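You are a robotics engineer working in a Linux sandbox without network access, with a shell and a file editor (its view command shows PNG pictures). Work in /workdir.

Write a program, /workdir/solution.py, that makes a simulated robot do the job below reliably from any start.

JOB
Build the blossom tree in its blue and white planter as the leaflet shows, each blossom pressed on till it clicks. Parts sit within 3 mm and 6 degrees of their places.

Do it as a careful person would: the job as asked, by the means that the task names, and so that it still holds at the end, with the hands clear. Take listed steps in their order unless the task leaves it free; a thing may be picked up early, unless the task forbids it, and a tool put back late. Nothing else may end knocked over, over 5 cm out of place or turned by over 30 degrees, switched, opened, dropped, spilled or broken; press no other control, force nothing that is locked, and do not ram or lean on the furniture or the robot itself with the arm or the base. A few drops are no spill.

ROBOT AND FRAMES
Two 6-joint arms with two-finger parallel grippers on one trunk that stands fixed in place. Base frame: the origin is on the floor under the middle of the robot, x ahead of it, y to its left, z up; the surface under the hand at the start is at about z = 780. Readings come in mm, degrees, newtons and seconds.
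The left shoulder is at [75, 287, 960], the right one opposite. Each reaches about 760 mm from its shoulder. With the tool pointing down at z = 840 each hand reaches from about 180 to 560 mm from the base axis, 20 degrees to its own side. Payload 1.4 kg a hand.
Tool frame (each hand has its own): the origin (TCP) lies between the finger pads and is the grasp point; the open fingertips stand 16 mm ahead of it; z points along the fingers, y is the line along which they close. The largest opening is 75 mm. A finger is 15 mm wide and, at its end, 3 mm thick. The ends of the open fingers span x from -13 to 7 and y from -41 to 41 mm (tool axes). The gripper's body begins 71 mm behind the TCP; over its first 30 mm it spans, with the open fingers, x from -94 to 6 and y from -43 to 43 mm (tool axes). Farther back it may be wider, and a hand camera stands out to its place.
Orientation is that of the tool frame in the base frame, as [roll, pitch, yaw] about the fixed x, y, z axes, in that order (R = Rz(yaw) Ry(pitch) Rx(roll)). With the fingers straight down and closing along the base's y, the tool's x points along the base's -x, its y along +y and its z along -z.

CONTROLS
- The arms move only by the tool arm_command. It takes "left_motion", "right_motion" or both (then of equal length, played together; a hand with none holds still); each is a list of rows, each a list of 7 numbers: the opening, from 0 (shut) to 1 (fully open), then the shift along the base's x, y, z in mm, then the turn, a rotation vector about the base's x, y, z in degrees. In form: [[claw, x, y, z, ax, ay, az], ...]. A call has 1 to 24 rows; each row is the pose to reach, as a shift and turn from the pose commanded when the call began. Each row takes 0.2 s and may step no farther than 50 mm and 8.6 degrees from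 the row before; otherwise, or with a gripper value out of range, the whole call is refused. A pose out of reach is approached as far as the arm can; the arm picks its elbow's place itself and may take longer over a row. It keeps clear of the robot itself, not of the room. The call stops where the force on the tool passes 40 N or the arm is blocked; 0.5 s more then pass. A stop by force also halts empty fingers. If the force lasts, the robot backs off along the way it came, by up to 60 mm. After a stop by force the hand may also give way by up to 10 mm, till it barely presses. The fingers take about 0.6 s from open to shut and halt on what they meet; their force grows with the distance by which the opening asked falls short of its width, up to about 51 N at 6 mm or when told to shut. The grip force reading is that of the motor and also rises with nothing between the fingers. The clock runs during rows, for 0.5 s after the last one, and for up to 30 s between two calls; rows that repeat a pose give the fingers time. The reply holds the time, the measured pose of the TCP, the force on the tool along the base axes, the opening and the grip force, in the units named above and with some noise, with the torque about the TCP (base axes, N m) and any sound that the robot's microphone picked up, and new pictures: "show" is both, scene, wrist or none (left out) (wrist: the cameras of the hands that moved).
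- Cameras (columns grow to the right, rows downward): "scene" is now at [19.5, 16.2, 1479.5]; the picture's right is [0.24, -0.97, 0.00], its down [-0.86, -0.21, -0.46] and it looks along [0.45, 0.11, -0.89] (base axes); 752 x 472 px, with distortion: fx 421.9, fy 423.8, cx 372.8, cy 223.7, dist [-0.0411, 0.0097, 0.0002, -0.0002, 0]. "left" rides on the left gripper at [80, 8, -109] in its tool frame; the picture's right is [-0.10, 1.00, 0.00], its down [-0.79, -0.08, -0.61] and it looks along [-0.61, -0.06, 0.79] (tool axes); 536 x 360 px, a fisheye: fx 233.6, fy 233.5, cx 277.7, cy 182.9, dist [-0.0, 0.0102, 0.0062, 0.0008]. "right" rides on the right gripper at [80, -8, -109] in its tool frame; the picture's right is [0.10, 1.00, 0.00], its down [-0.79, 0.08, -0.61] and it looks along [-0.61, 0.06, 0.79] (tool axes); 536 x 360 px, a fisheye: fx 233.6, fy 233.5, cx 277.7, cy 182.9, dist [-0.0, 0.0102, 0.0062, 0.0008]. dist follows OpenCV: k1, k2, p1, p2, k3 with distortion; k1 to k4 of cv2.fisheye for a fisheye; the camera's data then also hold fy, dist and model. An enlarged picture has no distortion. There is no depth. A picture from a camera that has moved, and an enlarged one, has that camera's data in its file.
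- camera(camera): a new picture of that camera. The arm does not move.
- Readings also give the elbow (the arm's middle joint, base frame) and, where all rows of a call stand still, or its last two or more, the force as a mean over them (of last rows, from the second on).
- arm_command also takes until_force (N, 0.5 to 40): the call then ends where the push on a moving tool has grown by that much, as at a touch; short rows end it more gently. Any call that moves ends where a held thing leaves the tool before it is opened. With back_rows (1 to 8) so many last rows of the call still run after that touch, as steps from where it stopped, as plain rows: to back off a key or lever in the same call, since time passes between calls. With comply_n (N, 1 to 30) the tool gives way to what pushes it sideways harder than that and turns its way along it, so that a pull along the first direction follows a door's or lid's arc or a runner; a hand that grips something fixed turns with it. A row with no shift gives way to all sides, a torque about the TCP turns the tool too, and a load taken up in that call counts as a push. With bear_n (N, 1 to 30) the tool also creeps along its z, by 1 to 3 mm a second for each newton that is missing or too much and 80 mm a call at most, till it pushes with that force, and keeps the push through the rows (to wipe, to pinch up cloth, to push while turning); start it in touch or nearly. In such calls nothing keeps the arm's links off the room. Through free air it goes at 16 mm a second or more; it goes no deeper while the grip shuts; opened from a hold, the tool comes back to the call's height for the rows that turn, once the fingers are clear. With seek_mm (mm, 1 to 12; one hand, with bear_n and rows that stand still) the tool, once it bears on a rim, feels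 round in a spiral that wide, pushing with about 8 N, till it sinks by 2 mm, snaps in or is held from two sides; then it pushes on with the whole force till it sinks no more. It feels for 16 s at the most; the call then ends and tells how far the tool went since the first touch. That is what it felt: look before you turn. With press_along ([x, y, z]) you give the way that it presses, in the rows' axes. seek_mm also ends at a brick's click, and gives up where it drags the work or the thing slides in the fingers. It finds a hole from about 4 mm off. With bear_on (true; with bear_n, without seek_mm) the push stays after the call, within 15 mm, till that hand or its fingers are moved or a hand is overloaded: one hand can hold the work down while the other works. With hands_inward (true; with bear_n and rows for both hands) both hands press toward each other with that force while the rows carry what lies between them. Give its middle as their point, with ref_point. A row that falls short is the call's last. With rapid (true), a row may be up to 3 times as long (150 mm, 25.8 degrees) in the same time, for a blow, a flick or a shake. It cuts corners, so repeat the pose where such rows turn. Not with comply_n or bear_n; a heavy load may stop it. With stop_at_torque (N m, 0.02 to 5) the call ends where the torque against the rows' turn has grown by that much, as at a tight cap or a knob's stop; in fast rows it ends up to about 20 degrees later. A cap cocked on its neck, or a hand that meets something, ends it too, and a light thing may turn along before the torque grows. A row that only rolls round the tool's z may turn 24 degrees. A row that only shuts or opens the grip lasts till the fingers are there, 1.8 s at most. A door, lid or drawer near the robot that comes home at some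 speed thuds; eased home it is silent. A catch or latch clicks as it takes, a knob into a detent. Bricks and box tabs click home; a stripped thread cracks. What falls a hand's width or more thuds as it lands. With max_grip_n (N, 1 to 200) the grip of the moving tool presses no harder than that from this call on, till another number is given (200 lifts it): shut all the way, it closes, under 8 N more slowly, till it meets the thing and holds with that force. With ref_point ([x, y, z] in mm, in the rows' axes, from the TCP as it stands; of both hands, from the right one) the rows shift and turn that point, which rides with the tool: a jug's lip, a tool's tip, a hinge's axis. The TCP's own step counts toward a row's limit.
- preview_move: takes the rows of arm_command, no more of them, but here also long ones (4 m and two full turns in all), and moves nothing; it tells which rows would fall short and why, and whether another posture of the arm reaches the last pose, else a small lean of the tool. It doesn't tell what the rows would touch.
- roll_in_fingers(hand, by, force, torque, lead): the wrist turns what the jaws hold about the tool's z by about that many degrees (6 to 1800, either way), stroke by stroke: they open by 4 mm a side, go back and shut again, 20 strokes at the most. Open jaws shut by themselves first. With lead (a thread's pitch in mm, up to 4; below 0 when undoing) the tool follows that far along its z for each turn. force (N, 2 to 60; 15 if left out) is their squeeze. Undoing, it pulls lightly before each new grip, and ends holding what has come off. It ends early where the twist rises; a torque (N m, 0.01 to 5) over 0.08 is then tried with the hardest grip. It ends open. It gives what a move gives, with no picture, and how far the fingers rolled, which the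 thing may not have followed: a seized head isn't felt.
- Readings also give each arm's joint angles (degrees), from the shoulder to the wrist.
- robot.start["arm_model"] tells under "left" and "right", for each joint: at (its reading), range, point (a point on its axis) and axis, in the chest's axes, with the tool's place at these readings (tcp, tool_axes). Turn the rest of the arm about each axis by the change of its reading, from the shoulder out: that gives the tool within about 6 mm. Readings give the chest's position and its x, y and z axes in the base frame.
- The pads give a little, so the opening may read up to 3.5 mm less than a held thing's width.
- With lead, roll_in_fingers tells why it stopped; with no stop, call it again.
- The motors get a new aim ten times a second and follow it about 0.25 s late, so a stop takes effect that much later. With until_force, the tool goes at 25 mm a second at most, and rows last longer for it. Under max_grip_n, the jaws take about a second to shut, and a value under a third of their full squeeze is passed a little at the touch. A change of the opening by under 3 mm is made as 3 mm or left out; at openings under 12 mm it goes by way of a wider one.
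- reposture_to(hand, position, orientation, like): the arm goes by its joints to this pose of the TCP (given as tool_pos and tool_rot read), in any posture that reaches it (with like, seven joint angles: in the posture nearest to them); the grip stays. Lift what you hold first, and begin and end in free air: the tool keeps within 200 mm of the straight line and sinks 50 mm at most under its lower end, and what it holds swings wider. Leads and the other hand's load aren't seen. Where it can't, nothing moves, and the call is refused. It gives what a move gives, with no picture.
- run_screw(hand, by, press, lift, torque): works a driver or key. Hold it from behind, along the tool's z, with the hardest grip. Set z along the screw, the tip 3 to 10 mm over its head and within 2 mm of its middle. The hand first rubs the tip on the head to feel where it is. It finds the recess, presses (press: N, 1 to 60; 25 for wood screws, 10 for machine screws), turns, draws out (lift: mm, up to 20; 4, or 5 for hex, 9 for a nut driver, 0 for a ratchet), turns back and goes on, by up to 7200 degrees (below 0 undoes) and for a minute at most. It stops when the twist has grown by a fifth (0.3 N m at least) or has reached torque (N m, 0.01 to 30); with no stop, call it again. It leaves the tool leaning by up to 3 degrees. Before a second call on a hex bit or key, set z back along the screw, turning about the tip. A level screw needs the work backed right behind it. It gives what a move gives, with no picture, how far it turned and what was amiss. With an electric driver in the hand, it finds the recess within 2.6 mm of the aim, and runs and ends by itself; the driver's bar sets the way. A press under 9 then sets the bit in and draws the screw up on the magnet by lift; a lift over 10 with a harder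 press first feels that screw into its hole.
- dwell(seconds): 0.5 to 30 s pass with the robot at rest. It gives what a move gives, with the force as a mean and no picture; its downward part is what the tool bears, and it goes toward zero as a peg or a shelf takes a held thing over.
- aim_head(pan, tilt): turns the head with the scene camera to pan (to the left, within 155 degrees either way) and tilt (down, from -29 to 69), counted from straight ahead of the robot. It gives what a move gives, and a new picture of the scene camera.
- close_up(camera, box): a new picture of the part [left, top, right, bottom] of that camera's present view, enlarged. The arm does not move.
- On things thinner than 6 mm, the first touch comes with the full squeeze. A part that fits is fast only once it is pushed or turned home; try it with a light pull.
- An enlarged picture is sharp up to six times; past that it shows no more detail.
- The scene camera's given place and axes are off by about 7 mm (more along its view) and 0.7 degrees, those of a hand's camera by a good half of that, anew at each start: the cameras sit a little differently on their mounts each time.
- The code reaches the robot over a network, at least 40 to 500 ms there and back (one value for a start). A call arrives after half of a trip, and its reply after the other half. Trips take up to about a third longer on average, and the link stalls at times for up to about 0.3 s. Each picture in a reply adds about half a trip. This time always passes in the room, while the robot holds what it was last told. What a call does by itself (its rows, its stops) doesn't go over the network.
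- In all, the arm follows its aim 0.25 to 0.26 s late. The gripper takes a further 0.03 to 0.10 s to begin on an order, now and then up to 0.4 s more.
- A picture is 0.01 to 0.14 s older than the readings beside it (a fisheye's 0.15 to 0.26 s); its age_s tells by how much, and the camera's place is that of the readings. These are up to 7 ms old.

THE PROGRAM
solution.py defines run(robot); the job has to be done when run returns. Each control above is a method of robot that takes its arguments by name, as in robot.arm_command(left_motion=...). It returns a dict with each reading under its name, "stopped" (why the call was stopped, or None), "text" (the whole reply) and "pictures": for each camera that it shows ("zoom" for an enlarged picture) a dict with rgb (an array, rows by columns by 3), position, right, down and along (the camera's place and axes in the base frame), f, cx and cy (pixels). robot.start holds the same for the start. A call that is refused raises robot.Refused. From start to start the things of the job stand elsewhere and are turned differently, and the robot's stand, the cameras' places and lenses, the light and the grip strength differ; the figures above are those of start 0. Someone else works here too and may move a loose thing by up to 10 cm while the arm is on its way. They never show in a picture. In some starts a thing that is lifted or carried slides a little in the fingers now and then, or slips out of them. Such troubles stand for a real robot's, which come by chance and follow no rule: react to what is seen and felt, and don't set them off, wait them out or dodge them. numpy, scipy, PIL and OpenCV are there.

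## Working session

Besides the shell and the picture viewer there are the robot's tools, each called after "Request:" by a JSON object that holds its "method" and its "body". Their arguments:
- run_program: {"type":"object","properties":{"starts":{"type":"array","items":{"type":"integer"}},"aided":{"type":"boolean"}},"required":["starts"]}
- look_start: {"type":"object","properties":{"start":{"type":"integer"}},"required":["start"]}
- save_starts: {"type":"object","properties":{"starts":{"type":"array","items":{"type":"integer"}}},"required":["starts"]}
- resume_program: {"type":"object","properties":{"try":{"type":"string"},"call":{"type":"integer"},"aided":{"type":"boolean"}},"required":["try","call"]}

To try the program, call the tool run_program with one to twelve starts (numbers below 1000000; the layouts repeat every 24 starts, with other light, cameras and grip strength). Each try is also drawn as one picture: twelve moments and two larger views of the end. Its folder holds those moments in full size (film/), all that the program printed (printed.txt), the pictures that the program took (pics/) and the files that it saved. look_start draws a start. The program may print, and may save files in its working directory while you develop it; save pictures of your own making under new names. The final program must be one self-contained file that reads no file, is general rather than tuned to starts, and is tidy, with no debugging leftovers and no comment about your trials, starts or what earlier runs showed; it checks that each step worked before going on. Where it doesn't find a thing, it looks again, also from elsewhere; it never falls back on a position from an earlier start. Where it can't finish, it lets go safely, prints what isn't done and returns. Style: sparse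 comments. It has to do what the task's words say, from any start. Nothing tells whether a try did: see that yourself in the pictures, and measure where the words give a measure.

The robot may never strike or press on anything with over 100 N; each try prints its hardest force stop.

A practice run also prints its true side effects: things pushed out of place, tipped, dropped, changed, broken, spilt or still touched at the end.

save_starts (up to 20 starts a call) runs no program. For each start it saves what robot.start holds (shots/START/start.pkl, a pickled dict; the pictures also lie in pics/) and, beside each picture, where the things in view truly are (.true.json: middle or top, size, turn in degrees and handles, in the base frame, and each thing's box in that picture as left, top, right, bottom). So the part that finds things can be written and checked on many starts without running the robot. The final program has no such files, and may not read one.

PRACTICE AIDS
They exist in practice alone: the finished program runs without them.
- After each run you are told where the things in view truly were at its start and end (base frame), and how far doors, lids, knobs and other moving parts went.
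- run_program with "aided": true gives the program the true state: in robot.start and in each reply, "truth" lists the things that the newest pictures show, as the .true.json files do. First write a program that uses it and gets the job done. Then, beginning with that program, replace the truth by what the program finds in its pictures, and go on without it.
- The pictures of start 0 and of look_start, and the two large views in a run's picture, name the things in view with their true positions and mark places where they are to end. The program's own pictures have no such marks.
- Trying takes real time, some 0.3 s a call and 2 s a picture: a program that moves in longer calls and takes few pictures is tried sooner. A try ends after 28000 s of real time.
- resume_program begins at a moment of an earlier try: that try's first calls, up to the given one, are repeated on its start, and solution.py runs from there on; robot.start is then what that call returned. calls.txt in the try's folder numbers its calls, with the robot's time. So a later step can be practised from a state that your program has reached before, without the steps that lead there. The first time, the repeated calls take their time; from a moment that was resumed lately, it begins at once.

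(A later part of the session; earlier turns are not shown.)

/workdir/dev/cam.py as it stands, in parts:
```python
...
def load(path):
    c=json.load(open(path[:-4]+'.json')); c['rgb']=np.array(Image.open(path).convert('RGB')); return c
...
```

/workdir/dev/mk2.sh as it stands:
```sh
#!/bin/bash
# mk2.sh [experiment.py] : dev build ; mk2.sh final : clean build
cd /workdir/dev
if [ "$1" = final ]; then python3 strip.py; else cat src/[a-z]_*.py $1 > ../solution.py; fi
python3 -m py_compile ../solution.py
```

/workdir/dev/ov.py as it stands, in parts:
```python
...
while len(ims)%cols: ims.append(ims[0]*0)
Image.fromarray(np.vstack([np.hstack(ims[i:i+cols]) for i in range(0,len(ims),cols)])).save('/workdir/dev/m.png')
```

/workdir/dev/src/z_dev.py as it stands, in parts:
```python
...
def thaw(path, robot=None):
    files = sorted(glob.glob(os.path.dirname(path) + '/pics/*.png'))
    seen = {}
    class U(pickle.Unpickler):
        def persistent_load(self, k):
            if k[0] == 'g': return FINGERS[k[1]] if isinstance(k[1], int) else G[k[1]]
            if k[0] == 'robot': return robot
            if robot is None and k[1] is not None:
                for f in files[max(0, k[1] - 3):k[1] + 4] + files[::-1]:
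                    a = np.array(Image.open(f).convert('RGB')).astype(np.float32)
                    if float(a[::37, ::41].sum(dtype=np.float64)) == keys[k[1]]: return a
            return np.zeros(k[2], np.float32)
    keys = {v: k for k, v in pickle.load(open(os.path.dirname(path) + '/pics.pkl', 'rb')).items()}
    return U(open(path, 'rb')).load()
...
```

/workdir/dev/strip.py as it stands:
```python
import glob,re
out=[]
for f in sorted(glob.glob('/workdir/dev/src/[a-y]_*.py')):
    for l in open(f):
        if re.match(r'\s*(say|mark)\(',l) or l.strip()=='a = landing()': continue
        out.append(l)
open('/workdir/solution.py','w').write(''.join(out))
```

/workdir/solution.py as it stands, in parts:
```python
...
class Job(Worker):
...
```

Request:
{"method": "run_program", "body": {"starts": [84,85,86,87,88,89,90,91,92,93,94,95], "aided": false}}

```text
start 84: the program ran to its end; ended at 4632 s after 2181 calls; force stops 0; side effects: none; picture: runs/047_start84/film.png
truly, at the start (base frame, mm): planter middle [399.0, -81.0, 806.0], turned 96.0 degrees; moss plate middle [263.0, -50.0, 801.0], turned -90.0 degrees; tree trunk middle [440.0, 311.0, 878.0], turned -75.0 degrees; lucky envelope middle [468.0, 204.0, 846.0], turned -75.0 degrees; long branch middle [321.0, 337.0, 837.0], turned -75.0 degrees; short branch middle [347.0, 215.0, 831.0], turned -75.0 degrees; blossom middle [324.0, -308.0, 798.0], turned 116.0 degrees; blossom middle [472.0, -197.0, 790.0], turned 77.0 degrees; blossom middle [395.0, 62.0, 790.0], turned -117.0 degrees; blossom middle [428.0, -291.0, 798.0], turned 118.0 degrees; blossom middle [226.0, -314.0, 790.0], turned 63.0 degrees; blossom middle [205.0, -220.0, 790.0], turned -86.0 degrees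; blossom board middle [345.0, -255.0, 786.0], turned -90.0 degrees; parcel middle [545.0, -210.0, 815.0], turned -90.0 degrees; bead pouch middle [545.0, -330.0, 787.0], turned -90.0 degrees; branch rack middle [389.0, 287.0, 804.0], turned -75.0 degrees
truly, at the end (base frame, mm): planter middle [399.0, -81.0, 806.0], turned 96.0 degrees; moss plate middle [398.0, -82.0, 847.0], turned 95.0 degrees; tree trunk middle [335.0, 7.0, 818.0], turned -93.0 degrees; lucky envelope middle [468.0, 202.0, 846.0], turned -76.0 degrees; long branch middle [323.0, 337.0, 837.0], turned -76.0 degrees; short branch middle [348.0, 214.0, 831.0], turned -76.0 degrees; blossom middle [271.0, -46.0, 790.0], turned -169.0 degrees; blossom middle [418.0, 119.0, 790.0], turned 101.0 degrees; blossom middle [395.0, 62.0, 790.0], turned -117.0 degrees; blossom middle [428.0, -291.0, 798.0], turned 118.0 degrees; blossom middle [226.0, -314.0, 790.0], turned 63.0 degrees; blossom middle [205.0, -220.0, 790.0], turned -86.0 degrees; blossom tree leaflet middle [333.0, -570.0, 913.0], turned -91.0 degrees; branch rack middle [391.0, 286.0, 804.0], turned -76.0 degrees; ink pad middle [380.0, 560.0, 788.0], turned -90.0 degrees; blossom board middle [345.0, -255.0, 786.0], turned -90.0 degrees
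Setback: the trunk does not go into its place.
Setback: the trunk is nowhere to be seen.
Setback: the trunk is nowhere to be seen.
Setback: the trunk is nowhere to be seen.
Setback: the trunk is nowhere to be seen.
Setback: the trunk is nowhere to be seen.
Setback: the trunk is nowhere to be seen.
Setback: the trunk is nowhere to be seen.
Setback: the trunk is nowhere to be seen.
Setback: the trunk is nowhere to be seen.
Setback: the trunk is nowhere to be seen.
Setback: the trunk is nowhere to be seen.
Setback: the trunk is nowhere to be seen.
Setback: the trunk is nowhere to be seen.
Setback: the trunk is nowhere to be seen.
Setback: the trunk is nowhere to be seen.
Setback: the trunk is nowhere to be seen.
Setback: the trunk is nowhere to be seen.
Setback: the trunk is nowhere to be seen.
Not done: trunk, envelope, long branch, short branch, blossom on the long branch, blossom on the short branch, blossom on the long branch, blossom on the short branch, blossom on the trunk, blossom on the trunk

start 85: the program ran to its end; ended at 1355 s after 652 calls; force stops 0; side effects: none; picture: runs/047_start85/film.png
truly, at the start (base frame, mm): planter middle [473.0, 12.0, 806.0], turned -88.0 degrees; moss plate middle [357.0, 77.0, 801.0], turned -85.0 degrees; tree trunk middle [484.0, 351.0, 878.0], turned -89.0 degrees; lucky envelope middle [486.0, 240.0, 846.0], turned -89.0 degrees; long branch middle [374.0, 404.0, 837.0], turned -89.0 degrees; short branch middle [371.0, 279.0, 831.0], turned -89.0 degrees; blossom middle [333.0, -126.0, 790.0], turned 8.0 degrees; blossom middle [296.0, -48.0, 790.0], turned 60.0 degrees; blossom middle [294.0, -249.0, 798.0], turned 118.0 degrees; blossom middle [491.0, -111.0, 790.0], turned 17.0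 degrees; blossom middle [503.0, -171.0, 790.0], turned 133.0 degrees; blossom middle [406.0, -252.0, 798.0], turned -171.0 degrees; blossom board middle [373.0, -223.0, 786.0], turned -93.0 degrees; thank-you card middle [310.0, 650.0, 780.0], turned -90.0 degrees; ink pad middle [430.0, 610.0, 788.0], turned -90.0 degrees; branch rack middle [429.0, 339.0, 804.0], turned -89.0 degrees
truly, at the end (base frame, mm): planter middle [473.0, 12.0, 806.0], turned -88.0 degrees; moss plate middle [473.0, 12.0, 847.0], turned -88.0 degrees; tree trunk middle [473.0, 28.0, 894.0], turned -87.0 degrees; lucky envelope middle [448.0, -30.0, 846.0], turned -88.0 degrees; long branch middle [459.0, 119.0, 909.0], turned -87.0 degrees; short branch middle [462.0, -51.0, 930.0], turned -87.0 degrees; blossom middle [446.0, 111.0, 947.0], turned 60.0 degrees; blossom middle [474.0, 9.0, 984.0], turned 128.0 degrees; blossom middle [480.0, -77.0, 961.0], turned 56.0 degrees; blossom middle [465.0, 157.0, 933.0], turned -16.0 degrees; blossom middle [472.0, 55.0, 966.0], turned -159.0 degrees; blossom middle [442.0, -39.0, 961.0], turned -159.0 degrees; blossom tree leaflet middle [385.0, -532.0, 913.0], turned -86.0 degrees; branch rack middle [429.0, 339.0, 804.0], turned -89.0 degrees; blossom board middle [373.0, -223.0, 786.0], turned -93.0 degrees; ink pad middle [430.0, 610.0, 788.0], turned -90.0 degrees
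Setback: the trunk is not where it was expected.
Setback: the blossom is not where it was expected.
The blossom tree is built.

start 86: the program ran to its end; ended at 1216 s after 576 calls; force stops 0; side effects: none; picture: runs/047_start86/film.png
truly, at the start (base frame, mm): planter middle [418.0, 101.0, 806.0], turned -89.0 degrees; moss plate middle [274.0, 146.0, 801.0], turned 5.0 degrees; tree trunk middle [402.0, 479.0, 878.0], turned -101.0 degrees; lucky envelope middle [381.0, 370.0, 846.0], turned -101.0 degrees; long branch middle [306.0, 554.0, 837.0], turned -101.0 degrees; short branch middle [277.0, 432.0, 831.0], turned -101.0 degrees; blossom middle [270.0, -168.0, 798.0], turned 49.0 degrees; blossom middle [471.0, -100.0, 790.0], turned -78.0 degrees; blossom middle [369.0, -19.0, 790.0], turned 135.0 degrees; blossom middle [336.0, -180.0, 798.0], turned -124.0 degrees; blossom middle [330.0, 260.0, 790.0], turned 20.0 degrees; blossom middle [299.0, 16.0, 790.0], turned -51.0 degrees; blossom board middle [337.0, -149.0, 786.0], turned -92.0 degrees; parcel middle [545.0, 210.0, 805.0], turned -90.0 degrees; parcel middle [545.0, 70.0, 810.0], turned -90.0 degrees; parcel middle [545.0, -60.0, 815.0], turned -90.0 degrees
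truly, at the end (base frame, mm): planter middle [418.0, 101.0, 806.0], turned -89.0 degrees; moss plate middle [418.0, 102.0, 847.0], turned -89.0 degrees; tree trunk middle [418.0, 118.0, 894.0], turned -88.0 degrees; lucky envelope middle [393.0, 58.0, 846.0], turned -89.0 degrees; long branch middle [406.0, 208.0, 909.0], turned -88.0 degrees; short branch middle [406.0, 38.0, 930.0], turned -88.0 degrees; blossom middle [423.0, 12.0, 961.0], turned 55.0 degrees; blossom middle [419.0, 99.0, 984.0], turned -16.0 degrees; blossom middle [412.0, 247.0, 933.0], turned -89.0 degrees; blossom middle [417.0, 145.0, 966.0], turned -87.0 degrees; blossom middle [386.0, 51.0, 961.0], turned -16.0 degrees; blossom middle [394.0, 201.0, 947.0], turned -14.0 degrees; blossom tree leaflet middle [346.0, -447.0, 913.0], turned -91.0 degrees; branch rack middle [346.0, 479.0, 804.0], turned -101.0 degrees; bead pouch middle [545.0, -370.0, 787.0], turned -90.0 degrees; charm mould middle [560.0, 415.0, 793.0], turned 90.0 degrees
Setback: the moss plate is not where it was expected.
Setback: the blossom is not where it was expected.
Setback: there is no free way for the left arm.
The blossom tree is built.

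start 87: the program ran to its end; ended at 1530 s after 657 calls; force stops 0; side effects: none; picture: runs/047_start87/film.png
truly, at the start (base frame, mm): planter middle [483.0, 108.0, 806.0], turned 88.0 degrees; moss plate middle [464.0, -52.0, 801.0], turned 170.0 degrees; tree trunk middle [548.0, 388.0, 878.0], turned -86.0 degrees; lucky envelope middle [555.0, 278.0, 846.0], turned -86.0 degrees; long branch middle [436.0, 437.0, 837.0], turned -86.0 degrees; short branch middle [438.0, 312.0, 831.0], turned -86.0 degrees; blossom middle [323.0, -178.0, 790.0], turned -39.0 degrees; blossom middle [453.0, -245.0, 798.0], turned -175.0 degrees; blossom middle [449.0, -156.0, 798.0], turned 143.0 degrees; blossom middle [385.0, 102.0, 790.0], turned 43.0 degrees; blossom middle [389.0, 193.0, 790.0], turned 17.0 degrees; blossom middle [310.0, -3.0, 790.0], turned -155.0 degrees; branch rack middle [494.0, 374.0, 804.0], turned -86.0 degrees; blossom board middle [462.0, -214.0, 786.0], turned -91.0 degrees; charm mould middle [660.0, 315.0, 793.0], turned 90.0 degrees; parcel middle [645.0, 110.0, 805.0], turned -90.0 degrees
truly, at the end (base frame, mm): planter middle [483.0, 108.0, 806.0], turned 88.0 degrees; moss plate middle [482.0, 109.0, 847.0], turned 88.0 degrees; tree trunk middle [482.0, 92.0, 894.0], turned 89.0 degrees; lucky envelope middle [512.0, 149.0, 846.0], turned -92.0 degrees; long branch middle [489.0, 1.0, 909.0], turned 89.0 degrees; short branch middle [499.0, 171.0, 930.0], turned 89.0 degrees; blossom middle [518.0, 157.0, 961.0], turned 13.0 degrees; blossom middle [480.0, -37.0, 933.0], turned -124.0 degrees; blossom middle [501.0, 8.0, 947.0], turned 162.0 degrees; blossom middle [483.0, 111.0, 984.0], turned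 17.0 degrees; blossom middle [483.0, 198.0, 961.0], turned 16.0 degrees; blossom middle [482.0, 65.0, 966.0], turned -127.0 degrees; blossom tree leaflet middle [436.0, -548.0, 913.0], turned -86.0 degrees; branch rack middle [495.0, 373.0, 804.0], turned -88.0 degrees; blossom board middle [462.0, -214.0, 786.0], turned -91.0 degrees; ink pad middle [480.0, 610.0, 788.0], turned -90.0 degrees
Setback: the planter is not where it was expected.
Setback: the planter is not where it was expected.
Setback: the planter is not where it was expected.
Setback: the planter is not where it was expected.
Setback: the trunk slides in the fingers.
Setback: the short branch binds.
The blossom tree is built.

start 88: the program ran to its end; ended at 1106 s after 580 calls; force stops 0; side effects: none; picture: runs/047_start88/film.png
truly, at the start (base frame, mm): planter middle [467.0, -56.0, 806.0], turned -87.0 degrees; moss plate middle [330.0, -40.0, 801.0], turned -90.0 degrees; tree trunk middle [447.0, 256.0, 878.0], turned -84.0 degrees; lucky envelope middle [458.0, 146.0, 846.0], turned -84.0 degrees; long branch middle [334.0, 300.0, 837.0], turned -84.0 degrees; short branch middle [340.0, 176.0, 831.0], turned -84.0 degrees; blossom middle [340.0, 63.0, 790.0], turned -105.0 degrees; blossom middle [272.0, -147.0, 790.0], turned 154.0 degrees; blossom middle [438.0, -211.0, 798.0], turned -81.0 degrees; blossom middle [430.0, -313.0, 798.0], turned 50.0 degrees; blossom middle [497.0, -205.0, 790.0], turned -91.0 degrees; blossom middle [322.0, -308.0, 798.0], turned 0.0 degrees; blossom board middle [374.0, -252.0, 786.0], turned -92.0 degrees; branch rack middle [393.0, 240.0, 804.0], turned -84.0 degrees; parcel middle [595.0, -210.0, 815.0], turned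 -90.0 degrees; parcel middle [595.0, -80.0, 810.0], turned -90.0 degrees
truly, at the end (base frame, mm): planter middle [467.0, -56.0, 806.0], turned -87.0 degrees; moss plate middle [466.0, -55.0, 847.0], turned -88.0 degrees; tree trunk middle [466.0, -39.0, 894.0], turned -88.0 degrees; lucky envelope middle [442.0, -99.0, 846.0], turned -88.0 degrees; long branch middle [453.0, 51.0, 909.0], turned -88.0 degrees; short branch middle [454.0, -119.0, 930.0], turned -88.0 degrees; blossom middle [440.0, 44.0, 947.0], turned -88.0 degrees; blossom middle [459.0, 90.0, 933.0], turned -160.0 degrees; blossom middle [472.0, -145.0, 961.0], turned -158.0 degrees; blossom middle [434.0, -106.0, 961.0], turned 56.0 degrees; blossom middle [467.0, -58.0, 984.0], turned -16.0 degrees; blossom middle [465.0, -12.0, 966.0], turned 56.0 degrees; blossom tree leaflet middle [408.0, -574.0, 913.0], turned -92.0 degrees; blossom board middle [374.0, -252.0, 786.0], turned -92.0 degrees; ink pad middle [430.0, 560.0, 788.0], turned -90.0 degrees; branch rack middle [393.0, 240.0, 804.0], turned -84.0 degrees
The blossom tree is built.

start 89: the program ran to its end; ended at 1211 s after 553 calls; force stops 0; side effects: none; picture: runs/047_start89/film.png
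truly, at the start (base frame, mm): planter middle [403.0, -40.0, 806.0], turned -91.0 degrees; moss plate middle [293.0, -54.0, 801.0], turned -90.0 degrees; tree trunk middle [413.0, 314.0, 878.0], turned -84.0 degrees; lucky envelope middle [424.0, 203.0, 846.0], turned -84.0 degrees; long branch middle [300.0, 357.0, 837.0], turned -84.0 degrees; short branch middle [307.0, 233.0, 831.0], turned -84.0 degrees; blossom middle [449.0, -165.0, 790.0], turned -40.0 degrees; blossom middle [238.0, -293.0, 798.0], turned -28.0 degrees; blossom middle [375.0, 91.0, 790.0], turned -76.0 degrees; blossom middle [351.0, -273.0, 798.0], turned 109.0 degrees; blossom middle [249.0, -168.0, 790.0], turned 83.0 degrees; blossom middle [358.0, -155.0, 790.0], turned -4.0 degrees; blossom board middle [318.0, -278.0, 786.0], turned -89.0 degrees; parcel middle [545.0, -210.0, 815.0], turned -90.0 degrees; branch rack middle [360.0, 297.0, 804.0], turned -84.0 degrees; parcel middle [545.0, -80.0, 810.0], turned -90.0 degrees
truly, at the end (base frame, mm): planter middle [403.0, -40.0, 806.0], turned -91.0 degrees; moss plate middle [403.0, -39.0, 847.0], turned -91.0 degrees; tree trunk middle [403.0, -24.0, 894.0], turned -90.0 degrees; lucky envelope middle [376.0, -81.0, 846.0], turned -91.0 degrees; long branch middle [394.0, 67.0, 909.0], turned -90.0 degrees; short branch middle [388.0, -103.0, 930.0], turned -90.0 degrees; blossom middle [404.0, -129.0, 961.0], turned -17.0 degrees; blossom middle [403.0, 3.0, 966.0], turned 126.0 degrees; blossom middle [402.0, 106.0, 933.0], turned -92.0 degrees; blossom middle [368.0, -89.0, 961.0], turned 123.0 degrees; blossom middle [381.0, 60.0, 947.0], turned 126.0 degrees; blossom middle [403.0, -43.0, 984.0], turned -18.0 degrees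; blossom tree leaflet middle [357.0, -598.0, 913.0], turned -92.0 degrees; branch rack middle [360.0, 297.0, 804.0], turned -84.0 degrees; blossom board middle [318.0, -278.0, 786.0], turned -89.0 degrees; ink pad middle [380.0, 560.0, 788.0], turned -90.0 degrees
The blossom tree is built.

start 90: the program ran to its end; ended at 1464 s after 719 calls; force stops 0; side effects: none; picture: runs/047_start90/film.png
truly, at the start (base frame, mm): planter middle [468.0, -121.0, 806.0], turned -78.0 degrees; moss plate middle [330.0, -73.0, 801.0], turned -86.0 degrees; tree trunk middle [473.0, 295.0, 878.0], turned -82.0 degrees; lucky envelope middle [488.0, 185.0, 846.0], turned -82.0 degrees; long branch middle [358.0, 335.0, 837.0], turned -82.0 degrees; short branch middle [369.0, 210.0, 831.0], turned -82.0 degrees; blossom middle [365.0, 46.0, 790.0], turned -108.0 degrees; blossom middle [329.0, -351.0, 798.0], turned -169.0 degrees; blossom middle [459.0, 95.0, 790.0], turned -31.0 degrees; blossom middle [269.0, -326.0, 790.0], turned -22.0 degrees; blossom middle [422.0, -259.0, 798.0], turned 32.0 degrees; blossom middle [337.0, -183.0, 790.0], turned 147.0 degrees; thank-you card middle [310.0, 550.0, 780.0], turned -90.0 degrees; ink pad middle [430.0, 510.0, 788.0], turned -90.0 degrees; blossom board middle [401.0, -298.0, 786.0], turned -91.0 degrees; branch rack middle [420.0, 277.0, 804.0], turned -82.0 degrees
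truly, at the end (base frame, mm): planter middle [468.0, -121.0, 806.0], turned -78.0 degrees; moss plate middle [467.0, -121.0, 847.0], turned -78.0 degrees; tree trunk middle [464.0, -105.0, 894.0], turned -78.0 degrees; lucky envelope middle [451.0, -167.0, 846.0], turned -78.0 degrees; long branch middle [436.0, -18.0, 909.0], turned -78.0 degrees; short branch middle [466.0, -185.0, 930.0], turned -78.0 degrees; blossom middle [459.0, -79.0, 966.0], turned -150.0 degrees; blossom middle [468.0, -124.0, 984.0], turned -150.0 degrees; blossom middle [435.0, 21.0, 933.0], turned -81.0 degrees; blossom middle [488.0, -208.0, 961.0], turned 68.0 degrees; blossom middle [444.0, -176.0, 961.0], turned 66.0 degrees; blossom middle [424.0, -28.0, 947.0], turned 140.0 degrees; blossom tree leaflet middle [379.0, -633.0, 913.0], turned -88.0 degrees; blossom board middle [401.0, -298.0, 786.0], turned -91.0 degrees; ink pad middle [430.0, 510.0, 788.0], turned -90.0 degrees; branch rack middle [419.0, 276.0, 804.0], turned -82.0 degrees
Setback: the left arm cannot reach that far.
Setback: the long branch is not where it was expected.
The blossom tree is built.

start 91: the program ran to its end; ended at 1707 s after 704 calls; force stops 0; side effects: none; picture: runs/047_start91/film.png
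truly, at the start (base frame, mm): planter middle [417.0, -13.0, 806.0], turned -94.0 degrees; moss plate middle [289.0, -33.0, 801.0], turned -99.0 degrees; tree trunk middle [383.0, 308.0, 878.0], turned -86.0 degrees; lucky envelope middle [392.0, 198.0, 846.0], turned -86.0 degrees; long branch middle [272.0, 355.0, 838.0], turned -86.0 degrees; short branch middle [275.0, 230.0, 831.0], turned -86.0 degrees; blossom middle [292.0, -123.0, 790.0], turned -113.0 degrees; blossom middle [220.0, -139.0, 790.0], turned 85.0 degrees; blossom middle [348.0, -190.0, 798.0], turned 112.0 degrees; blossom middle [463.0, -238.0, 790.0], turned 19.0 degrees; blossom middle [274.0, -285.0, 798.0], turned -151.0 degrees; blossom middle [333.0, -281.0, 798.0], turned 45.0 degrees; blossom board middle [325.0, -244.0, 786.0], turned -90.0 degrees; branch rack middle [329.0, 293.0, 804.0], turned -86.0 degrees; parcel middle [545.0, -210.0, 815.0], turned -90.0 degrees; bead pouch middle [545.0, -330.0, 787.0], turned -90.0 degrees
truly, at the end (base frame, mm): planter middle [417.0, -13.0, 806.0], turned -94.0 degrees; moss plate middle [417.0, -12.0, 847.0], turned -94.0 degrees; tree trunk middle [418.0, 3.0, 894.0], turned -96.0 degrees; lucky envelope middle [388.0, -52.0, 846.0], turned -94.0 degrees; long branch middle [418.0, 95.0, 909.0], turned -96.0 degrees; short branch middle [394.0, -73.0, 930.0], turned -96.0 degrees; blossom middle [415.0, -16.0, 984.0], turned 119.0 degrees; blossom middle [429.0, 132.0, 933.0], turned -23.0 degrees; blossom middle [404.0, 90.0, 946.0], turned 121.0 degrees; blossom middle [420.0, 30.0, 966.0], turned 47.0 degrees; blossom middle [408.0, -102.0, 961.0], turned -96.0 degrees; blossom middle [376.0, -58.0, 961.0], turned 45.0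 degrees; blossom tree leaflet middle [324.0, -586.0, 913.0], turned -87.0 degrees; branch rack middle [318.0, 275.0, 804.0], turned -88.0 degrees; ink pad middle [380.0, 560.0, 788.0], turned -90.0 degrees; blossom board middle [325.0, -244.0, 786.0], turned -90.0 degrees
Setback: the short branch binds.
Setback: the blossom is not where it was expected.
Setback: the blossom is not where it was expected.
Setback: the blossom is not where it was expected.
Setback: the left arm cannot reach that far.
Setback: the blossom is not where it was expected.
The blossom tree is built.

start 92: the program ran to its end; ended at 1065 s after 535 calls; force stops 0; side effects: none; picture: runs/047_start92/film.png
truly, at the start (base frame, mm): planter middle [402.0, 34.0, 806.0], turned -84.0 degrees; moss plate middle [281.0, 73.0, 801.0], turned -91.0 degrees; tree trunk middle [426.0, 450.0, 878.0], turned -82.0 degrees; lucky envelope middle [441.0, 340.0, 846.0], turned -82.0 degrees; long branch middle [311.0, 490.0, 837.0], turned -82.0 degrees; short branch middle [322.0, 366.0, 831.0], turned -82.0 degrees; blossom middle [289.0, -56.0, 790.0], turned -128.0 degrees; blossom middle [468.0, -147.0, 790.0], turned -150.0 degrees; blossom middle [312.0, 185.0, 790.0], turned 142.0 degrees; blossom middle [272.0, -207.0, 798.0], turned 98.0 degrees; blossom middle [452.0, -88.0, 790.0], turned -31.0 degrees; blossom middle [234.0, -33.0, 790.0], turned -179.0 degrees; blossom board middle [345.0, -155.0, 786.0], turned -90.0 degrees; parcel middle [545.0, 160.0, 805.0], turned -90.0 degrees; parcel middle [545.0, -110.0, 815.0], turned -90.0 degrees; branch rack middle [373.0, 432.0, 804.0], turned -82.0 degrees
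truly, at the end (base frame, mm): planter middle [402.0, 34.0, 806.0], turned -84.0 degrees; moss plate middle [402.0, 35.0, 847.0], turned -83.0 degrees; tree trunk middle [401.0, 50.0, 894.0], turned -82.0 degrees; lucky envelope middle [381.0, -10.0, 846.0], turned -84.0 degrees; long branch middle [378.0, 139.0, 909.0], turned -82.0 degrees; short branch middle [398.0, -30.0, 930.0], turned -82.0 degrees; blossom middle [366.0, 130.0, 947.0], turned -80.0 degrees; blossom middle [397.0, 77.0, 966.0], turned -82.0 degrees; blossom middle [376.0, -20.0, 961.0], turned 57.0 degrees; blossom middle [380.0, 178.0, 934.0], turned -154.0 degrees; blossom middle [404.0, 31.0, 984.0], turned -154.0 degrees; blossom middle [418.0, -54.0, 961.0], turned -153.0 degrees; blossom tree leaflet middle [342.0, -475.0, 913.0], turned -94.0 degrees; branch rack middle [373.0, 432.0, 804.0], turned -82.0 degrees; charm mould middle [560.0, 440.0, 793.0], turned 90.0 degrees; charm mould middle [560.0, 365.0, 793.0], turned 90.0 degrees
Setback: the left arm stopped: out of reach.
The blossom tree is built.

start 93: the program ran to its end; ended at 1439 s after 588 calls; force stops 0; side effects: none; picture: runs/047_start93/film.png
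truly, at the start (base frame, mm): planter middle [509.0, -3.0, 806.0], turned -90.0 degrees; moss plate middle [392.0, -49.0, 801.0], turned -90.0 degrees; tree trunk middle [493.0, 255.0, 878.0], turned -96.0 degrees; lucky envelope middle [482.0, 145.0, 846.0], turned -96.0 degrees; long branch middle [391.0, 321.0, 837.0], turned -96.0 degrees; short branch middle [372.0, 197.0, 831.0], turned -96.0 degrees; blossom middle [512.0, -119.0, 790.0], turned 156.0 degrees; blossom middle [304.0, -236.0, 790.0], turned 49.0 degrees; blossom middle [366.0, -305.0, 798.0], turned -73.0 degrees; blossom middle [439.0, -153.0, 790.0], turned -27.0 degrees; blossom middle [556.0, -205.0, 790.0], turned 31.0 degrees; blossom middle [543.0, -321.0, 792.0], turned 111.0 degrees; branch rack middle [437.0, 250.0, 804.0], turned -96.0 degrees; blossom board middle [445.0, -255.0, 786.0], turned -90.0 degrees; parcel middle [645.0, 60.0, 805.0], turned -90.0 degrees; parcel middle [645.0, -210.0, 815.0], turned -90.0 degrees
truly, at the end (base frame, mm): planter middle [509.0, -3.0, 806.0], turned -90.0 degrees; moss plate middle [508.0, -2.0, 847.0], turned -90.0 degrees; tree trunk middle [508.0, 13.0, 894.0], turned -90.0 degrees; lucky envelope middle [482.0, -45.0, 846.0], turned -90.0 degrees; long branch middle [499.0, 104.0, 909.0], turned -90.0 degrees; short branch middle [493.0, -66.0, 930.0], turned -90.0 degrees; blossom middle [486.0, 97.0, 947.0], turned 126.0 degrees; blossom middle [506.0, 142.0, 933.0], turned 56.0 degrees; blossom middle [510.0, -93.0, 961.0], turned -16.0 degrees; blossom middle [474.0, -53.0, 961.0], turned -21.0 degrees; blossom middle [508.0, 40.0, 966.0], turned 54.0 degrees; blossom middle [508.0, -6.0, 984.0], turned 54.0 degrees; blossom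 tree leaflet middle [420.0, -566.0, 913.0], turned -92.0 degrees; branch rack middle [437.0, 250.0, 804.0], turned -96.0 degrees; ink pad middle [480.0, 560.0, 788.0], turned -90.0 degrees; blossom board middle [444.0, -254.0, 786.0], turned -90.0 degrees
The blossom tree is built.

start 94: the program ran to its end; ended at 1360 s after 581 calls; force stops 0; side effects: none; picture: runs/047_start94/film.png
truly, at the start (base frame, mm): planter middle [405.0, 97.0, 806.0], turned -67.0 degrees; moss plate middle [253.0, 13.0, 801.0], turned 79.0 degrees; tree trunk middle [402.0, 385.0, 878.0], turned -85.0 degrees; lucky envelope middle [411.0, 274.0, 846.0], turned -85.0 degrees; long branch middle [289.0, 430.0, 837.0], turned -85.0 degrees; short branch middle [294.0, 306.0, 831.0], turned -85.0 degrees; blossom middle [452.0, -237.0, 791.0], turned -180.0 degrees; blossom middle [287.0, -96.0, 790.0], turned -3.0 degrees; blossom middle [305.0, -223.0, 798.0], turned 65.0 degrees; blossom middle [222.0, -228.0, 790.0], turned -78.0 degrees; blossom middle [262.0, 151.0, 790.0], turned -161.0 degrees; blossom middle [439.0, -34.0, 790.0], turned 48.0 degrees; blossom board middle [352.0, -170.0, 786.0], turned -84.0 degrees; branch rack middle [348.0, 369.0, 804.0], turned -85.0 degrees; parcel middle [545.0, 160.0, 805.0], turned -90.0 degrees; parcel middle [545.0, 20.0, 810.0], turned -90.0 degrees
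truly, at the end (base frame, mm): planter middle [405.0, 97.0, 806.0], turned -67.0 degrees; moss plate middle [404.0, 97.0, 847.0], turned -67.0 degrees; tree trunk middle [399.0, 112.0, 894.0], turned -65.0 degrees; lucky envelope middle [396.0, 47.0, 846.0], turned -67.0 degrees; long branch middle [351.0, 190.0, 909.0], turned -65.0 degrees; short branch middle [419.0, 34.0, 930.0], turned -65.0 degrees; blossom middle [407.0, 94.0, 984.0], turned -64.0 degrees; blossom middle [343.0, 178.0, 947.0], turned 7.0 degrees; blossom middle [445.0, 17.0, 961.0], turned 80.0 degrees; blossom middle [387.0, 136.0, 966.0], turned 79.0 degrees; blossom middle [395.0, 38.0, 961.0], turned -141.0 degrees; blossom middle [342.0, 228.0, 933.0], turned 148.0 degrees; blossom tree leaflet middle [352.0, -492.0, 913.0], turned -94.0 degrees; branch rack middle [344.0, 368.0, 804.0], turned -85.0 degrees; bead pouch middle [545.0, -420.0, 787.0], turned -90.0 degrees; bead pouch middle [545.0, -325.0, 787.0], turned -90.0 degrees
Setback: the envelope binds.
The blossom tree is built.

start 95: the program ran to its end; ended at 1309 s after 614 calls; force stops 0; side effects: none; picture: runs/047_start95/film.png
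truly, at the start (base frame, mm): planter middle [507.0, 18.0, 806.0], turned -98.0 degrees; moss plate middle [377.0, 13.0, 801.0], turned -91.0 degrees; tree trunk middle [500.0, 374.0, 878.0], turned -96.0 degrees; lucky envelope middle [489.0, 264.0, 846.0], turned -96.0 degrees; long branch middle [398.0, 440.0, 837.0], turned -96.0 degrees; short branch middle [380.0, 316.0, 831.0], turned -96.0 degrees; blossom middle [365.0, 159.0, 790.0], turned 143.0 degrees; blossom middle [472.0, -116.0, 790.0], turned 120.0 degrees; blossom middle [454.0, 194.0, 790.0], turned 157.0 degrees; blossom middle [474.0, -266.0, 798.0], turned -179.0 degrees; blossom middle [392.0, -108.0, 790.0], turned -52.0 degrees; blossom middle [548.0, -156.0, 790.0], turned 127.0 degrees; blossom tree leaflet middle [434.0, -527.0, 913.0], turned -89.0 degrees; thank-you card middle [360.0, 650.0, 780.0], turned -90.0 degrees; branch rack middle [444.0, 369.0, 804.0], turned -96.0 degrees; ink pad middle [480.0, 610.0, 788.0], turned -90.0 degrees
truly, at the end (base frame, mm): planter middle [507.0, 18.0, 806.0], turned -98.0 degrees; moss plate middle [506.0, 17.0, 847.0], turned -98.0 degrees; tree trunk middle [509.0, 33.0, 894.0], turned -99.0 degrees; lucky envelope middle [474.0, -20.0, 846.0], turned -98.0 degrees; long branch middle [514.0, 125.0, 909.0], turned -99.0 degrees; short branch middle [481.0, -42.0, 930.0], turned -99.0 degrees; blossom middle [464.0, -26.0, 961.0], turned 114.0 degrees; blossom middle [513.0, 60.0, 966.0], turned 116.0 degrees; blossom middle [528.0, 161.0, 933.0], turned -171.0 degrees; blossom middle [493.0, -71.0, 961.0], turned -99.0 degrees; blossom middle [501.0, 120.0, 947.0], turned -28.0 degrees; blossom middle [505.0, 15.0, 984.0], turned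 -172.0 degrees; blossom tree leaflet middle [434.0, -527.0, 913.0], turned -89.0 degrees; branch rack middle [444.0, 369.0, 804.0], turned -96.0 degrees; blossom board middle [416.0, -222.0, 786.0], turned -91.0 degrees; ink pad middle [480.0, 610.0, 788.0], turned -90.0 degrees
Setback: the left hand does not get to the blossom.
The blossom tree is built.
```

```bash
cd /workdir; head -c 1500 runs/047_start84/calls.txt; ls runs/047_start84/pics | wc -l; ls runs/047_start84/film
```

```text
1 5.4 s arm_command
2 6.2 s arm_command
3 7.0 s reposture_to
4 7.2 s close_up
5 12.8 s arm_command
6 13.6 s reposture_to
7 13.7 s close_up
8 15.3 s aim_head
9 17.3 s close_up
10 18.0 s close_up
11 22.2 s close_up
12 23.1 s close_up
13 24.0 s close_up
14 24.9 s close_up
15 25.7 s close_up
16 26.5 s close_up
17 27.4 s close_up
18 28.3 s close_up
19 36.4 s arm_command
20 41.8 s arm_command
21 42.8 s arm_command
22 42.9 s close_up
23 43.0 s close_up
24 47.8 s arm_command
25 47.9 s close_up
26 52.9 s arm_command
27 54.7 s arm_command
28 54.8 s close_up
29 58.2 s arm_command
30 58.4 s close_up
31 64.9 s arm_command
32 70.2 s arm_command
33 71.9 s arm_command
34 72.0 s close_up
35 78.5 s arm_command
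36 80.7 s arm_command
37 84.1 s arm_command
38 84.2 s close_up
39 84.3 s close_up
40 88.6 s arm_command
41 88.7 s close_up
42 88.9 s close_up
43 91.6 s arm_command
44 91.8 s close_up
45 91.9 s close_up
46 94.9 s arm_command
47 95.9 s arm_command
48 96.0 s close_up
49 96.2 s close_up
50 98.2 s arm_command
51 100.7 s arm_command
52 100.8 s close_up
53 101.0 s close_up
54 116.8 s arm_command
55 119.0 s arm_command
56 124.6 s arm_command
57 125.8 s arm_command
58 125.9 s close_up
59 126.0 s close_up
60 130.3 s arm_command
61 130.4 s close_up
62 130.5 s close_up
63 134.5 s arm_command
64 136.5 s arm_command
65 136.6 s close_up
66 136.8 s close_up
67 140.2 s arm_command
68 140.3 s close_up
69 140.4 s close_up
70 146.4 s arm_command
71 149.2 s arm_command
72 149.3 s close_up
73 152.8 s arm_comm2808
00_0s.png
01_1711s.png
02_2347s.png
03_2966s.png
04_3185s.png
05_3399s.png
06_3610s.png
07_4009s.png
08_4028s.png
09_4232s.png
10_4431s.png
11_4632s.png
```

View /workdir/runs/047_start84/film.png

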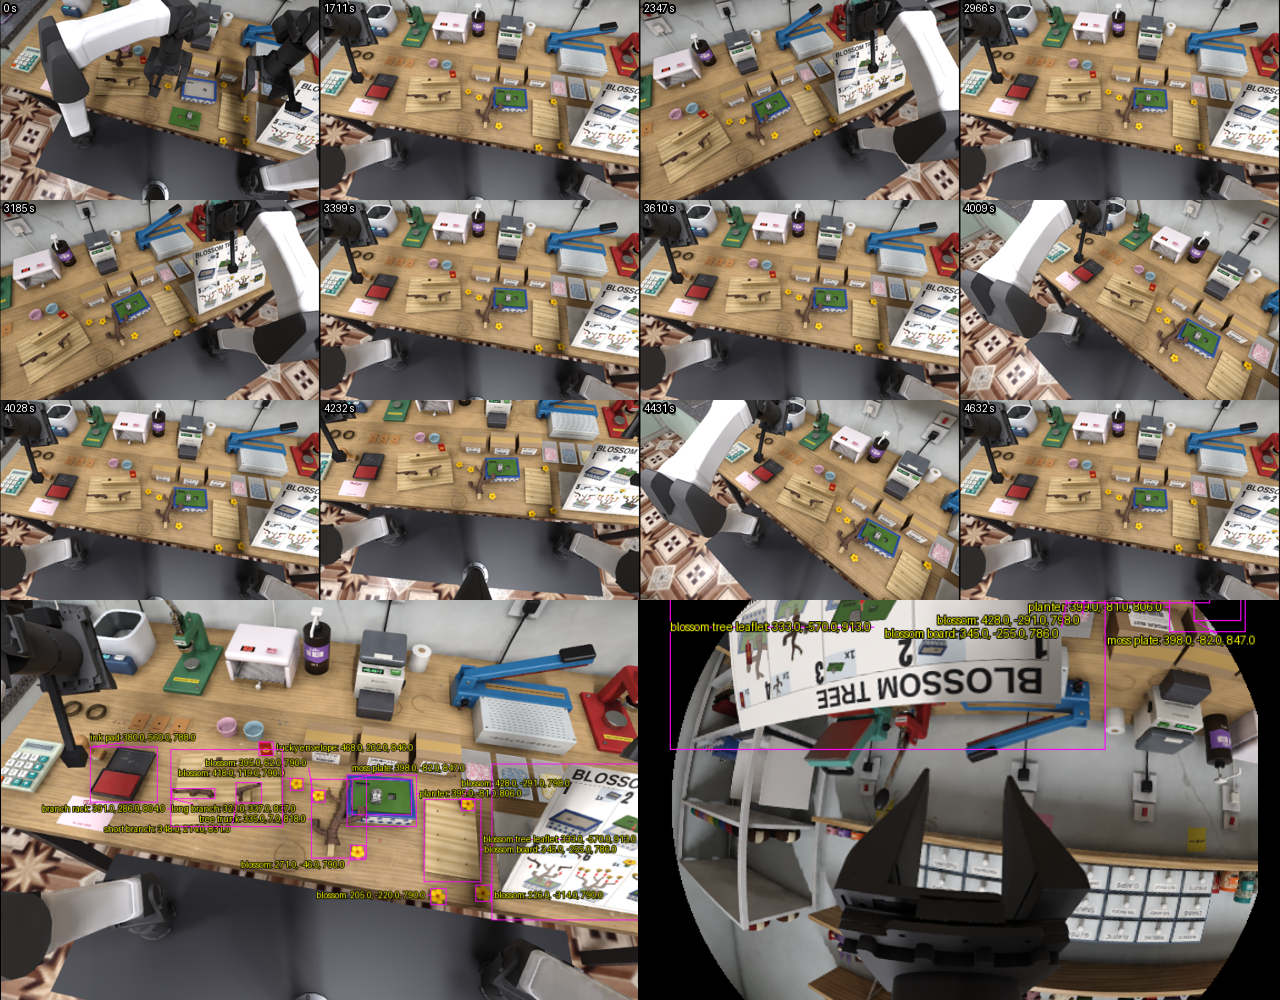

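```bash
cd /workdir/runs/047_start84; grep -n "aim_head\|reposture\|camera" calls.txt | head -12; ls pics | grep png | sed -n '1,6p;150,156p'; python3 - <<'E'
import glob,json
f=sorted(glob.glob('pics/*.json'))
print(json.load(open(f[100])))
E
```

```text
3:3 7.0 s reposture_to
6:6 13.6 s reposture_to
8:8 15.3 s aim_head
412:412 843.5 s reposture_to
414:414 845.3 s reposture_to
423:423 876.4 s aim_head
428:428 883.0 s aim_head
433:433 888.9 s aim_head
438:438 895.3 s aim_head
443:443 904.2 s aim_head
446:446 913.8 s camera
455:455 937.1 s camera
000_left.png
000_right.png
000_scene.png
005_zoom.png
009_zoom.png
010_scene.png
1155_zoom.png
1156_zoom.png
1159_left.png
115_zoom.png
1160_zoom.png
1161_zoom.png
1162_zoom.png
{'position': [21.6, -31.4, 1486.4], 'right': [-0.4224, -0.9064, 0.0], 'down': [-0.7593, 0.3539, -0.5461], 'along': [0.495, -0.2307, -0.8377], 'f': 1255.8, 'cx': 1263.2, 'cy': 69.4, 'age_s': 0.017}
```

```bash
cd /workdir/runs/047_start84; cat > /workdir/dev/mont.py <<'E'
import sys,glob,os,cv2,numpy as np
d,cols,w=sys.argv[1],int(sys.argv[2]),int(sys.argv[3]); a,b,st=map(int,sys.argv[4:7])
f=sorted(glob.glob(d+'/pics/*.png'),key=lambda x:int(os.path.basename(x).split('_')[0]))
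f=[x for x in f if a<=int(os.path.basename(x).split('_')[0])<=b][::st]
h=w*3//4; T=[]
for x in f:
    im=cv2.imread(x); s=min(w/im.shape[1],h/im.shape[0]); im=cv2.resize(im,None,fx=s,fy=s,interpolation=cv2.INTER_AREA)
    t=np.zeros((h,w,3),np.uint8); t[:im.shape[0],:im.shape[1]]=im[:h,:w]; cv2.putText(t,os.path.basename(x)[:-4],(2,14),0,.5,(255,0,255),1); T.append(t)
T+=[T[0]*0]*(-len(T)%cols)
cv2.imwrite('/workdir/dev/m.png',np.vstack([np.hstack(T[i:i+cols]) for i in range(0,len(T),cols)])); print(len(f))
E
ls pics | grep scene.png | sort -n | head -4; python3 /workdir/dev/mont.py . 7 200 130 430 5
```

```text
000_scene.png
010_scene.png
472_scene.png
477_scene.png
27
```

View /workdir/dev/m.png

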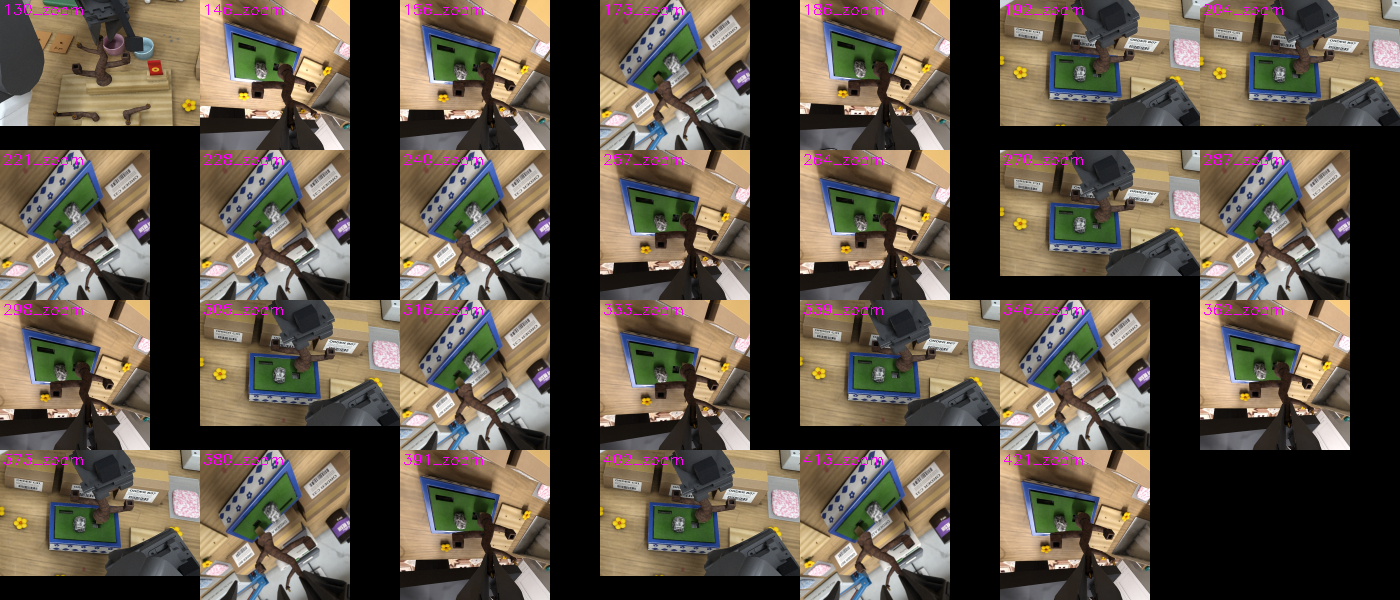

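```bash
cd /workdir/dev; cp ../solution.py old/final_047.py; cat > x11.py <<'E'
TRIES = 4
_undone = Job.undone
Job.undone = lambda self: [s for s in _undone(self) if s in self.steps[:2]]
E
./mk2.sh x11.py
```

```text
(no output)
```

Request:
{"method": "run_program", "body": {"starts": [84,108], "aided": true}}

```text
start 84: the program ran to its end; ended at 1319 s after 625 calls; force stops 0; side effects: none; picture: runs/048_start84/film.png
truly, at the start (base frame, mm): planter middle [399.0, -81.0, 806.0], turned 96.0 degrees; moss plate middle [263.0, -50.0, 801.0], turned -90.0 degrees; tree trunk middle [440.0, 311.0, 878.0], turned -75.0 degrees; lucky envelope middle [468.0, 204.0, 846.0], turned -75.0 degrees; long branch middle [321.0, 337.0, 837.0], turned -75.0 degrees; short branch middle [347.0, 215.0, 831.0], turned -75.0 degrees; blossom middle [324.0, -308.0, 798.0], turned 116.0 degrees; blossom middle [472.0, -197.0, 790.0], turned 77.0 degrees; blossom middle [395.0, 62.0, 790.0], turned -117.0 degrees; blossom middle [428.0, -291.0, 798.0], turned 118.0 degrees; blossom middle [226.0, -314.0, 790.0], turned 63.0 degrees; blossom middle [205.0, -220.0, 790.0], turned -86.0 degrees; blossom board middle [345.0, -255.0, 786.0], turned -90.0 degrees; parcel middle [545.0, -210.0, 815.0], turned -90.0 degrees; bead pouch middle [545.0, -330.0, 787.0], turned -90.0 degrees; branch rack middle [389.0, 287.0, 804.0], turned -75.0 degrees
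truly, at the end (base frame, mm): planter middle [399.0, -81.0, 806.0], turned 96.0 degrees; moss plate middle [398.0, -81.0, 847.0], turned 95.0 degrees; tree trunk middle [336.0, 7.0, 818.0], turned -92.0 degrees; lucky envelope middle [468.0, 204.0, 846.0], turned -75.0 degrees; long branch middle [321.0, 337.0, 837.0], turned -75.0 degrees; short branch middle [347.0, 215.0, 831.0], turned -75.0 degrees; blossom middle [252.0, -43.0, 790.0], turned 162.0 degrees; blossom middle [255.0, 175.0, 790.0], turned 131.0 degrees; blossom middle [395.0, 62.0, 790.0], turned -117.0 degrees; blossom middle [428.0, -291.0, 798.0], turned 118.0 degrees; blossom middle [226.0, -314.0, 790.0], turned 63.0 degrees; blossom middle [205.0, -220.0, 790.0], turned -86.0 degrees; blossom tree leaflet middle [333.0, -570.0, 913.0], turned -91.0 degrees; branch rack middle [389.0, 287.0, 804.0], turned -75.0 degrees; ink pad middle [380.0, 560.0, 788.0], turned -90.0 degrees; blossom board middle [345.0, -255.0, 786.0], turned -90.0 degrees
Setback: the trunk does not go into its place.
Setback: the trunk is nowhere to be seen.
Setback: the trunk is nowhere to be seen.
Not done: trunk

start 108: the program ran to its end; ended at 261 s after 124 calls; force stops 0; side effects: none; picture: runs/048_start108/film.png
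truly, at the start (base frame, mm): planter middle [399.0, -81.0, 806.0], turned 96.0 degrees; moss plate middle [263.0, -50.0, 801.0], turned -90.0 degrees; tree trunk middle [440.0, 311.0, 878.0], turned -75.0 degrees; lucky envelope middle [468.0, 204.0, 846.0], turned -75.0 degrees; long branch middle [321.0, 337.0, 837.0], turned -75.0 degrees; short branch middle [347.0, 215.0, 831.0], turned -75.0 degrees; blossom middle [324.0, -308.0, 798.0], turned 116.0 degrees; blossom middle [472.0, -197.0, 790.0], turned 77.0 degrees; blossom middle [395.0, 62.0, 790.0], turned -117.0 degrees; blossom middle [428.0, -291.0, 798.0], turned 118.0 degrees; blossom middle [226.0, -314.0, 790.0], turned 63.0 degrees; blossom middle [205.0, -220.0, 790.0], turned -86.0 degrees; blossom board middle [345.0, -255.0, 786.0], turned -90.0 degrees; parcel middle [545.0, -210.0, 815.0], turned -90.0 degrees; branch rack middle [389.0, 287.0, 804.0], turned -75.0 degrees; bead pouch middle [545.0, -330.0, 787.0], turned -90.0 degrees
truly, at the end (base frame, mm): planter middle [399.0, -81.0, 806.0], turned 96.0 degrees; moss plate middle [398.0, -81.0, 847.0], turned 96.0 degrees; tree trunk middle [400.0, -97.0, 894.0], turned 95.0 degrees; lucky envelope middle [468.0, 204.0, 846.0], turned -75.0 degrees; long branch middle [321.0, 337.0, 837.0], turned -75.0 degrees; short branch middle [347.0, 215.0, 831.0], turned -75.0 degrees; blossom middle [324.0, -308.0, 798.0], turned 116.0 degrees; blossom middle [408.0, 114.0, 790.0], turned 103.0 degrees; blossom middle [395.0, 62.0, 790.0], turned -117.0 degrees; blossom middle [428.0, -291.0, 798.0], turned 118.0 degrees; blossom middle [226.0, -314.0, 790.0], turned 63.0 degrees; blossom middle [205.0, -220.0, 790.0], turned -86.0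 degrees; blossom tree leaflet middle [333.0, -570.0, 913.0], turned -91.0 degrees; branch rack middle [389.0, 287.0, 804.0], turned -75.0 degrees; ink pad middle [380.0, 560.0, 788.0], turned -90.0 degrees; blossom board middle [345.0, -255.0, 786.0], turned -90.0 degrees
The blossom tree is built.
```

```bash
cd /workdir/runs/048_start84; grep -n "PLAN trunk" dev.txt; awk '/PLAN trunk/{f=1} f' dev.txt | grep -v "look[0-9]" | awk '/hover/{h++; last=$0; next} {if(h) print "   hovers", h, last; h=0; print}' | cut -c1-150 | head -48
```

```text
116:[100] PLAN trunk left 2.4 10.0 [ 26.41  -2.61 124.79] [-0.4   0.15 -0.9 ] goal
[100] PLAN trunk left 2.4 10.0 [ 26.41  -2.61 124.79] [-0.4   0.15 -0.9 ] goal
[109] grasp err [-0.23  0.67 -1.08]
[110] width 9.3 10.0
[113] lifted 11 0.8 9.3 burden 0.3
[114] lifted 46.0 1.2 9.3 burden 0.2
[117] risen 45.1 46.0
[122] head insight 0.47
[124] spotter [ 67.14 -33.84 135.28  50.74 136.16 102.76] 0.93
   hovers 16 [156] hover [-13.52 -11.42] [-13.82 -11.11] 5.5
[157] PECK [-14.15 -10.57   0.49] [-2.7  3.5 -2.9]
[159] seen [-14.12 -11.32   0.92] [-4.59 -4.4   0.81]
   hovers 16 [191] hover [-10.34  -7.91] [-11.1   -8.38] 2.4
[192] PECK [-10.56  -8.48   0.24] [-0.4 -0.8  0.4]
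[195] seen [-10.54  -8.04   0.74] [-3.32 -3.25  0.32]
   hovers 16 [227] hover [-16.02 -12.29] [-16.02 -12.82] 11.4
[228] PECK [-16.49 -12.92   1.15] [-2.2  1.9 -1.7]
[231] seen [-16.4  -13.09   1.13] [-5.23 -5.03  0.34]
   hovers 16 [263] hover [-16.63 -13.94] [-16.79 -13.95] 7.2
[264] PECK [-17.17 -13.55   0.75] [-3.8  2.7 -2.4]
[267] seen [-17.02 -13.81   1.18] [-5.36 -5.29  0.32]
   hovers 16 [299] hover [-6.65 -5.7 ] [-6.74 -5.72] 0.3
[300] PECK [-6.86 -5.41 -0.45] [-1.6  2.6 -1.7]
[303] seen [-6.87 -5.72  0.19] [-1.99 -1.93  0.29]
   hovers 16 [335] hover [-9.78 -9.06] [-10.49  -8.58] 6.0
[336] PECK [-10.89  -8.31   0.56] [-2.   1.6 -0.8]
[339] seen [-10.74  -8.86   0.48] [-2.89 -3.13  0.25]
   hovers 16 [371] hover [-14.2 -11.8] [-13.97 -11.77] 8.6
[372] PECK [-13.98 -11.39   0.89] [-4.   4.4 -3.3]
[375] seen [-14.18 -11.97   1.27] [-4.75 -4.73  0.35]
   hovers 16 [407] hover [-15.21 -12.58] [-15.22 -12.39] 6.1
[408] PECK [-15.4  -12.12   0.68] [-2.5  3.7 -3.6]
[411] seen [-15.5  -12.43   1.06] [-4.96 -4.89  0.12]
[415] TROUBLE the trunk does not go into its place 
[421] CHECKPOINT 421
[430] CHECKPOINT 430
[526] TROUBLE the trunk is nowhere to be seen 
[528] CHECKPOINT 528
[622] TROUBLE the trunk is nowhere to be seen 
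```

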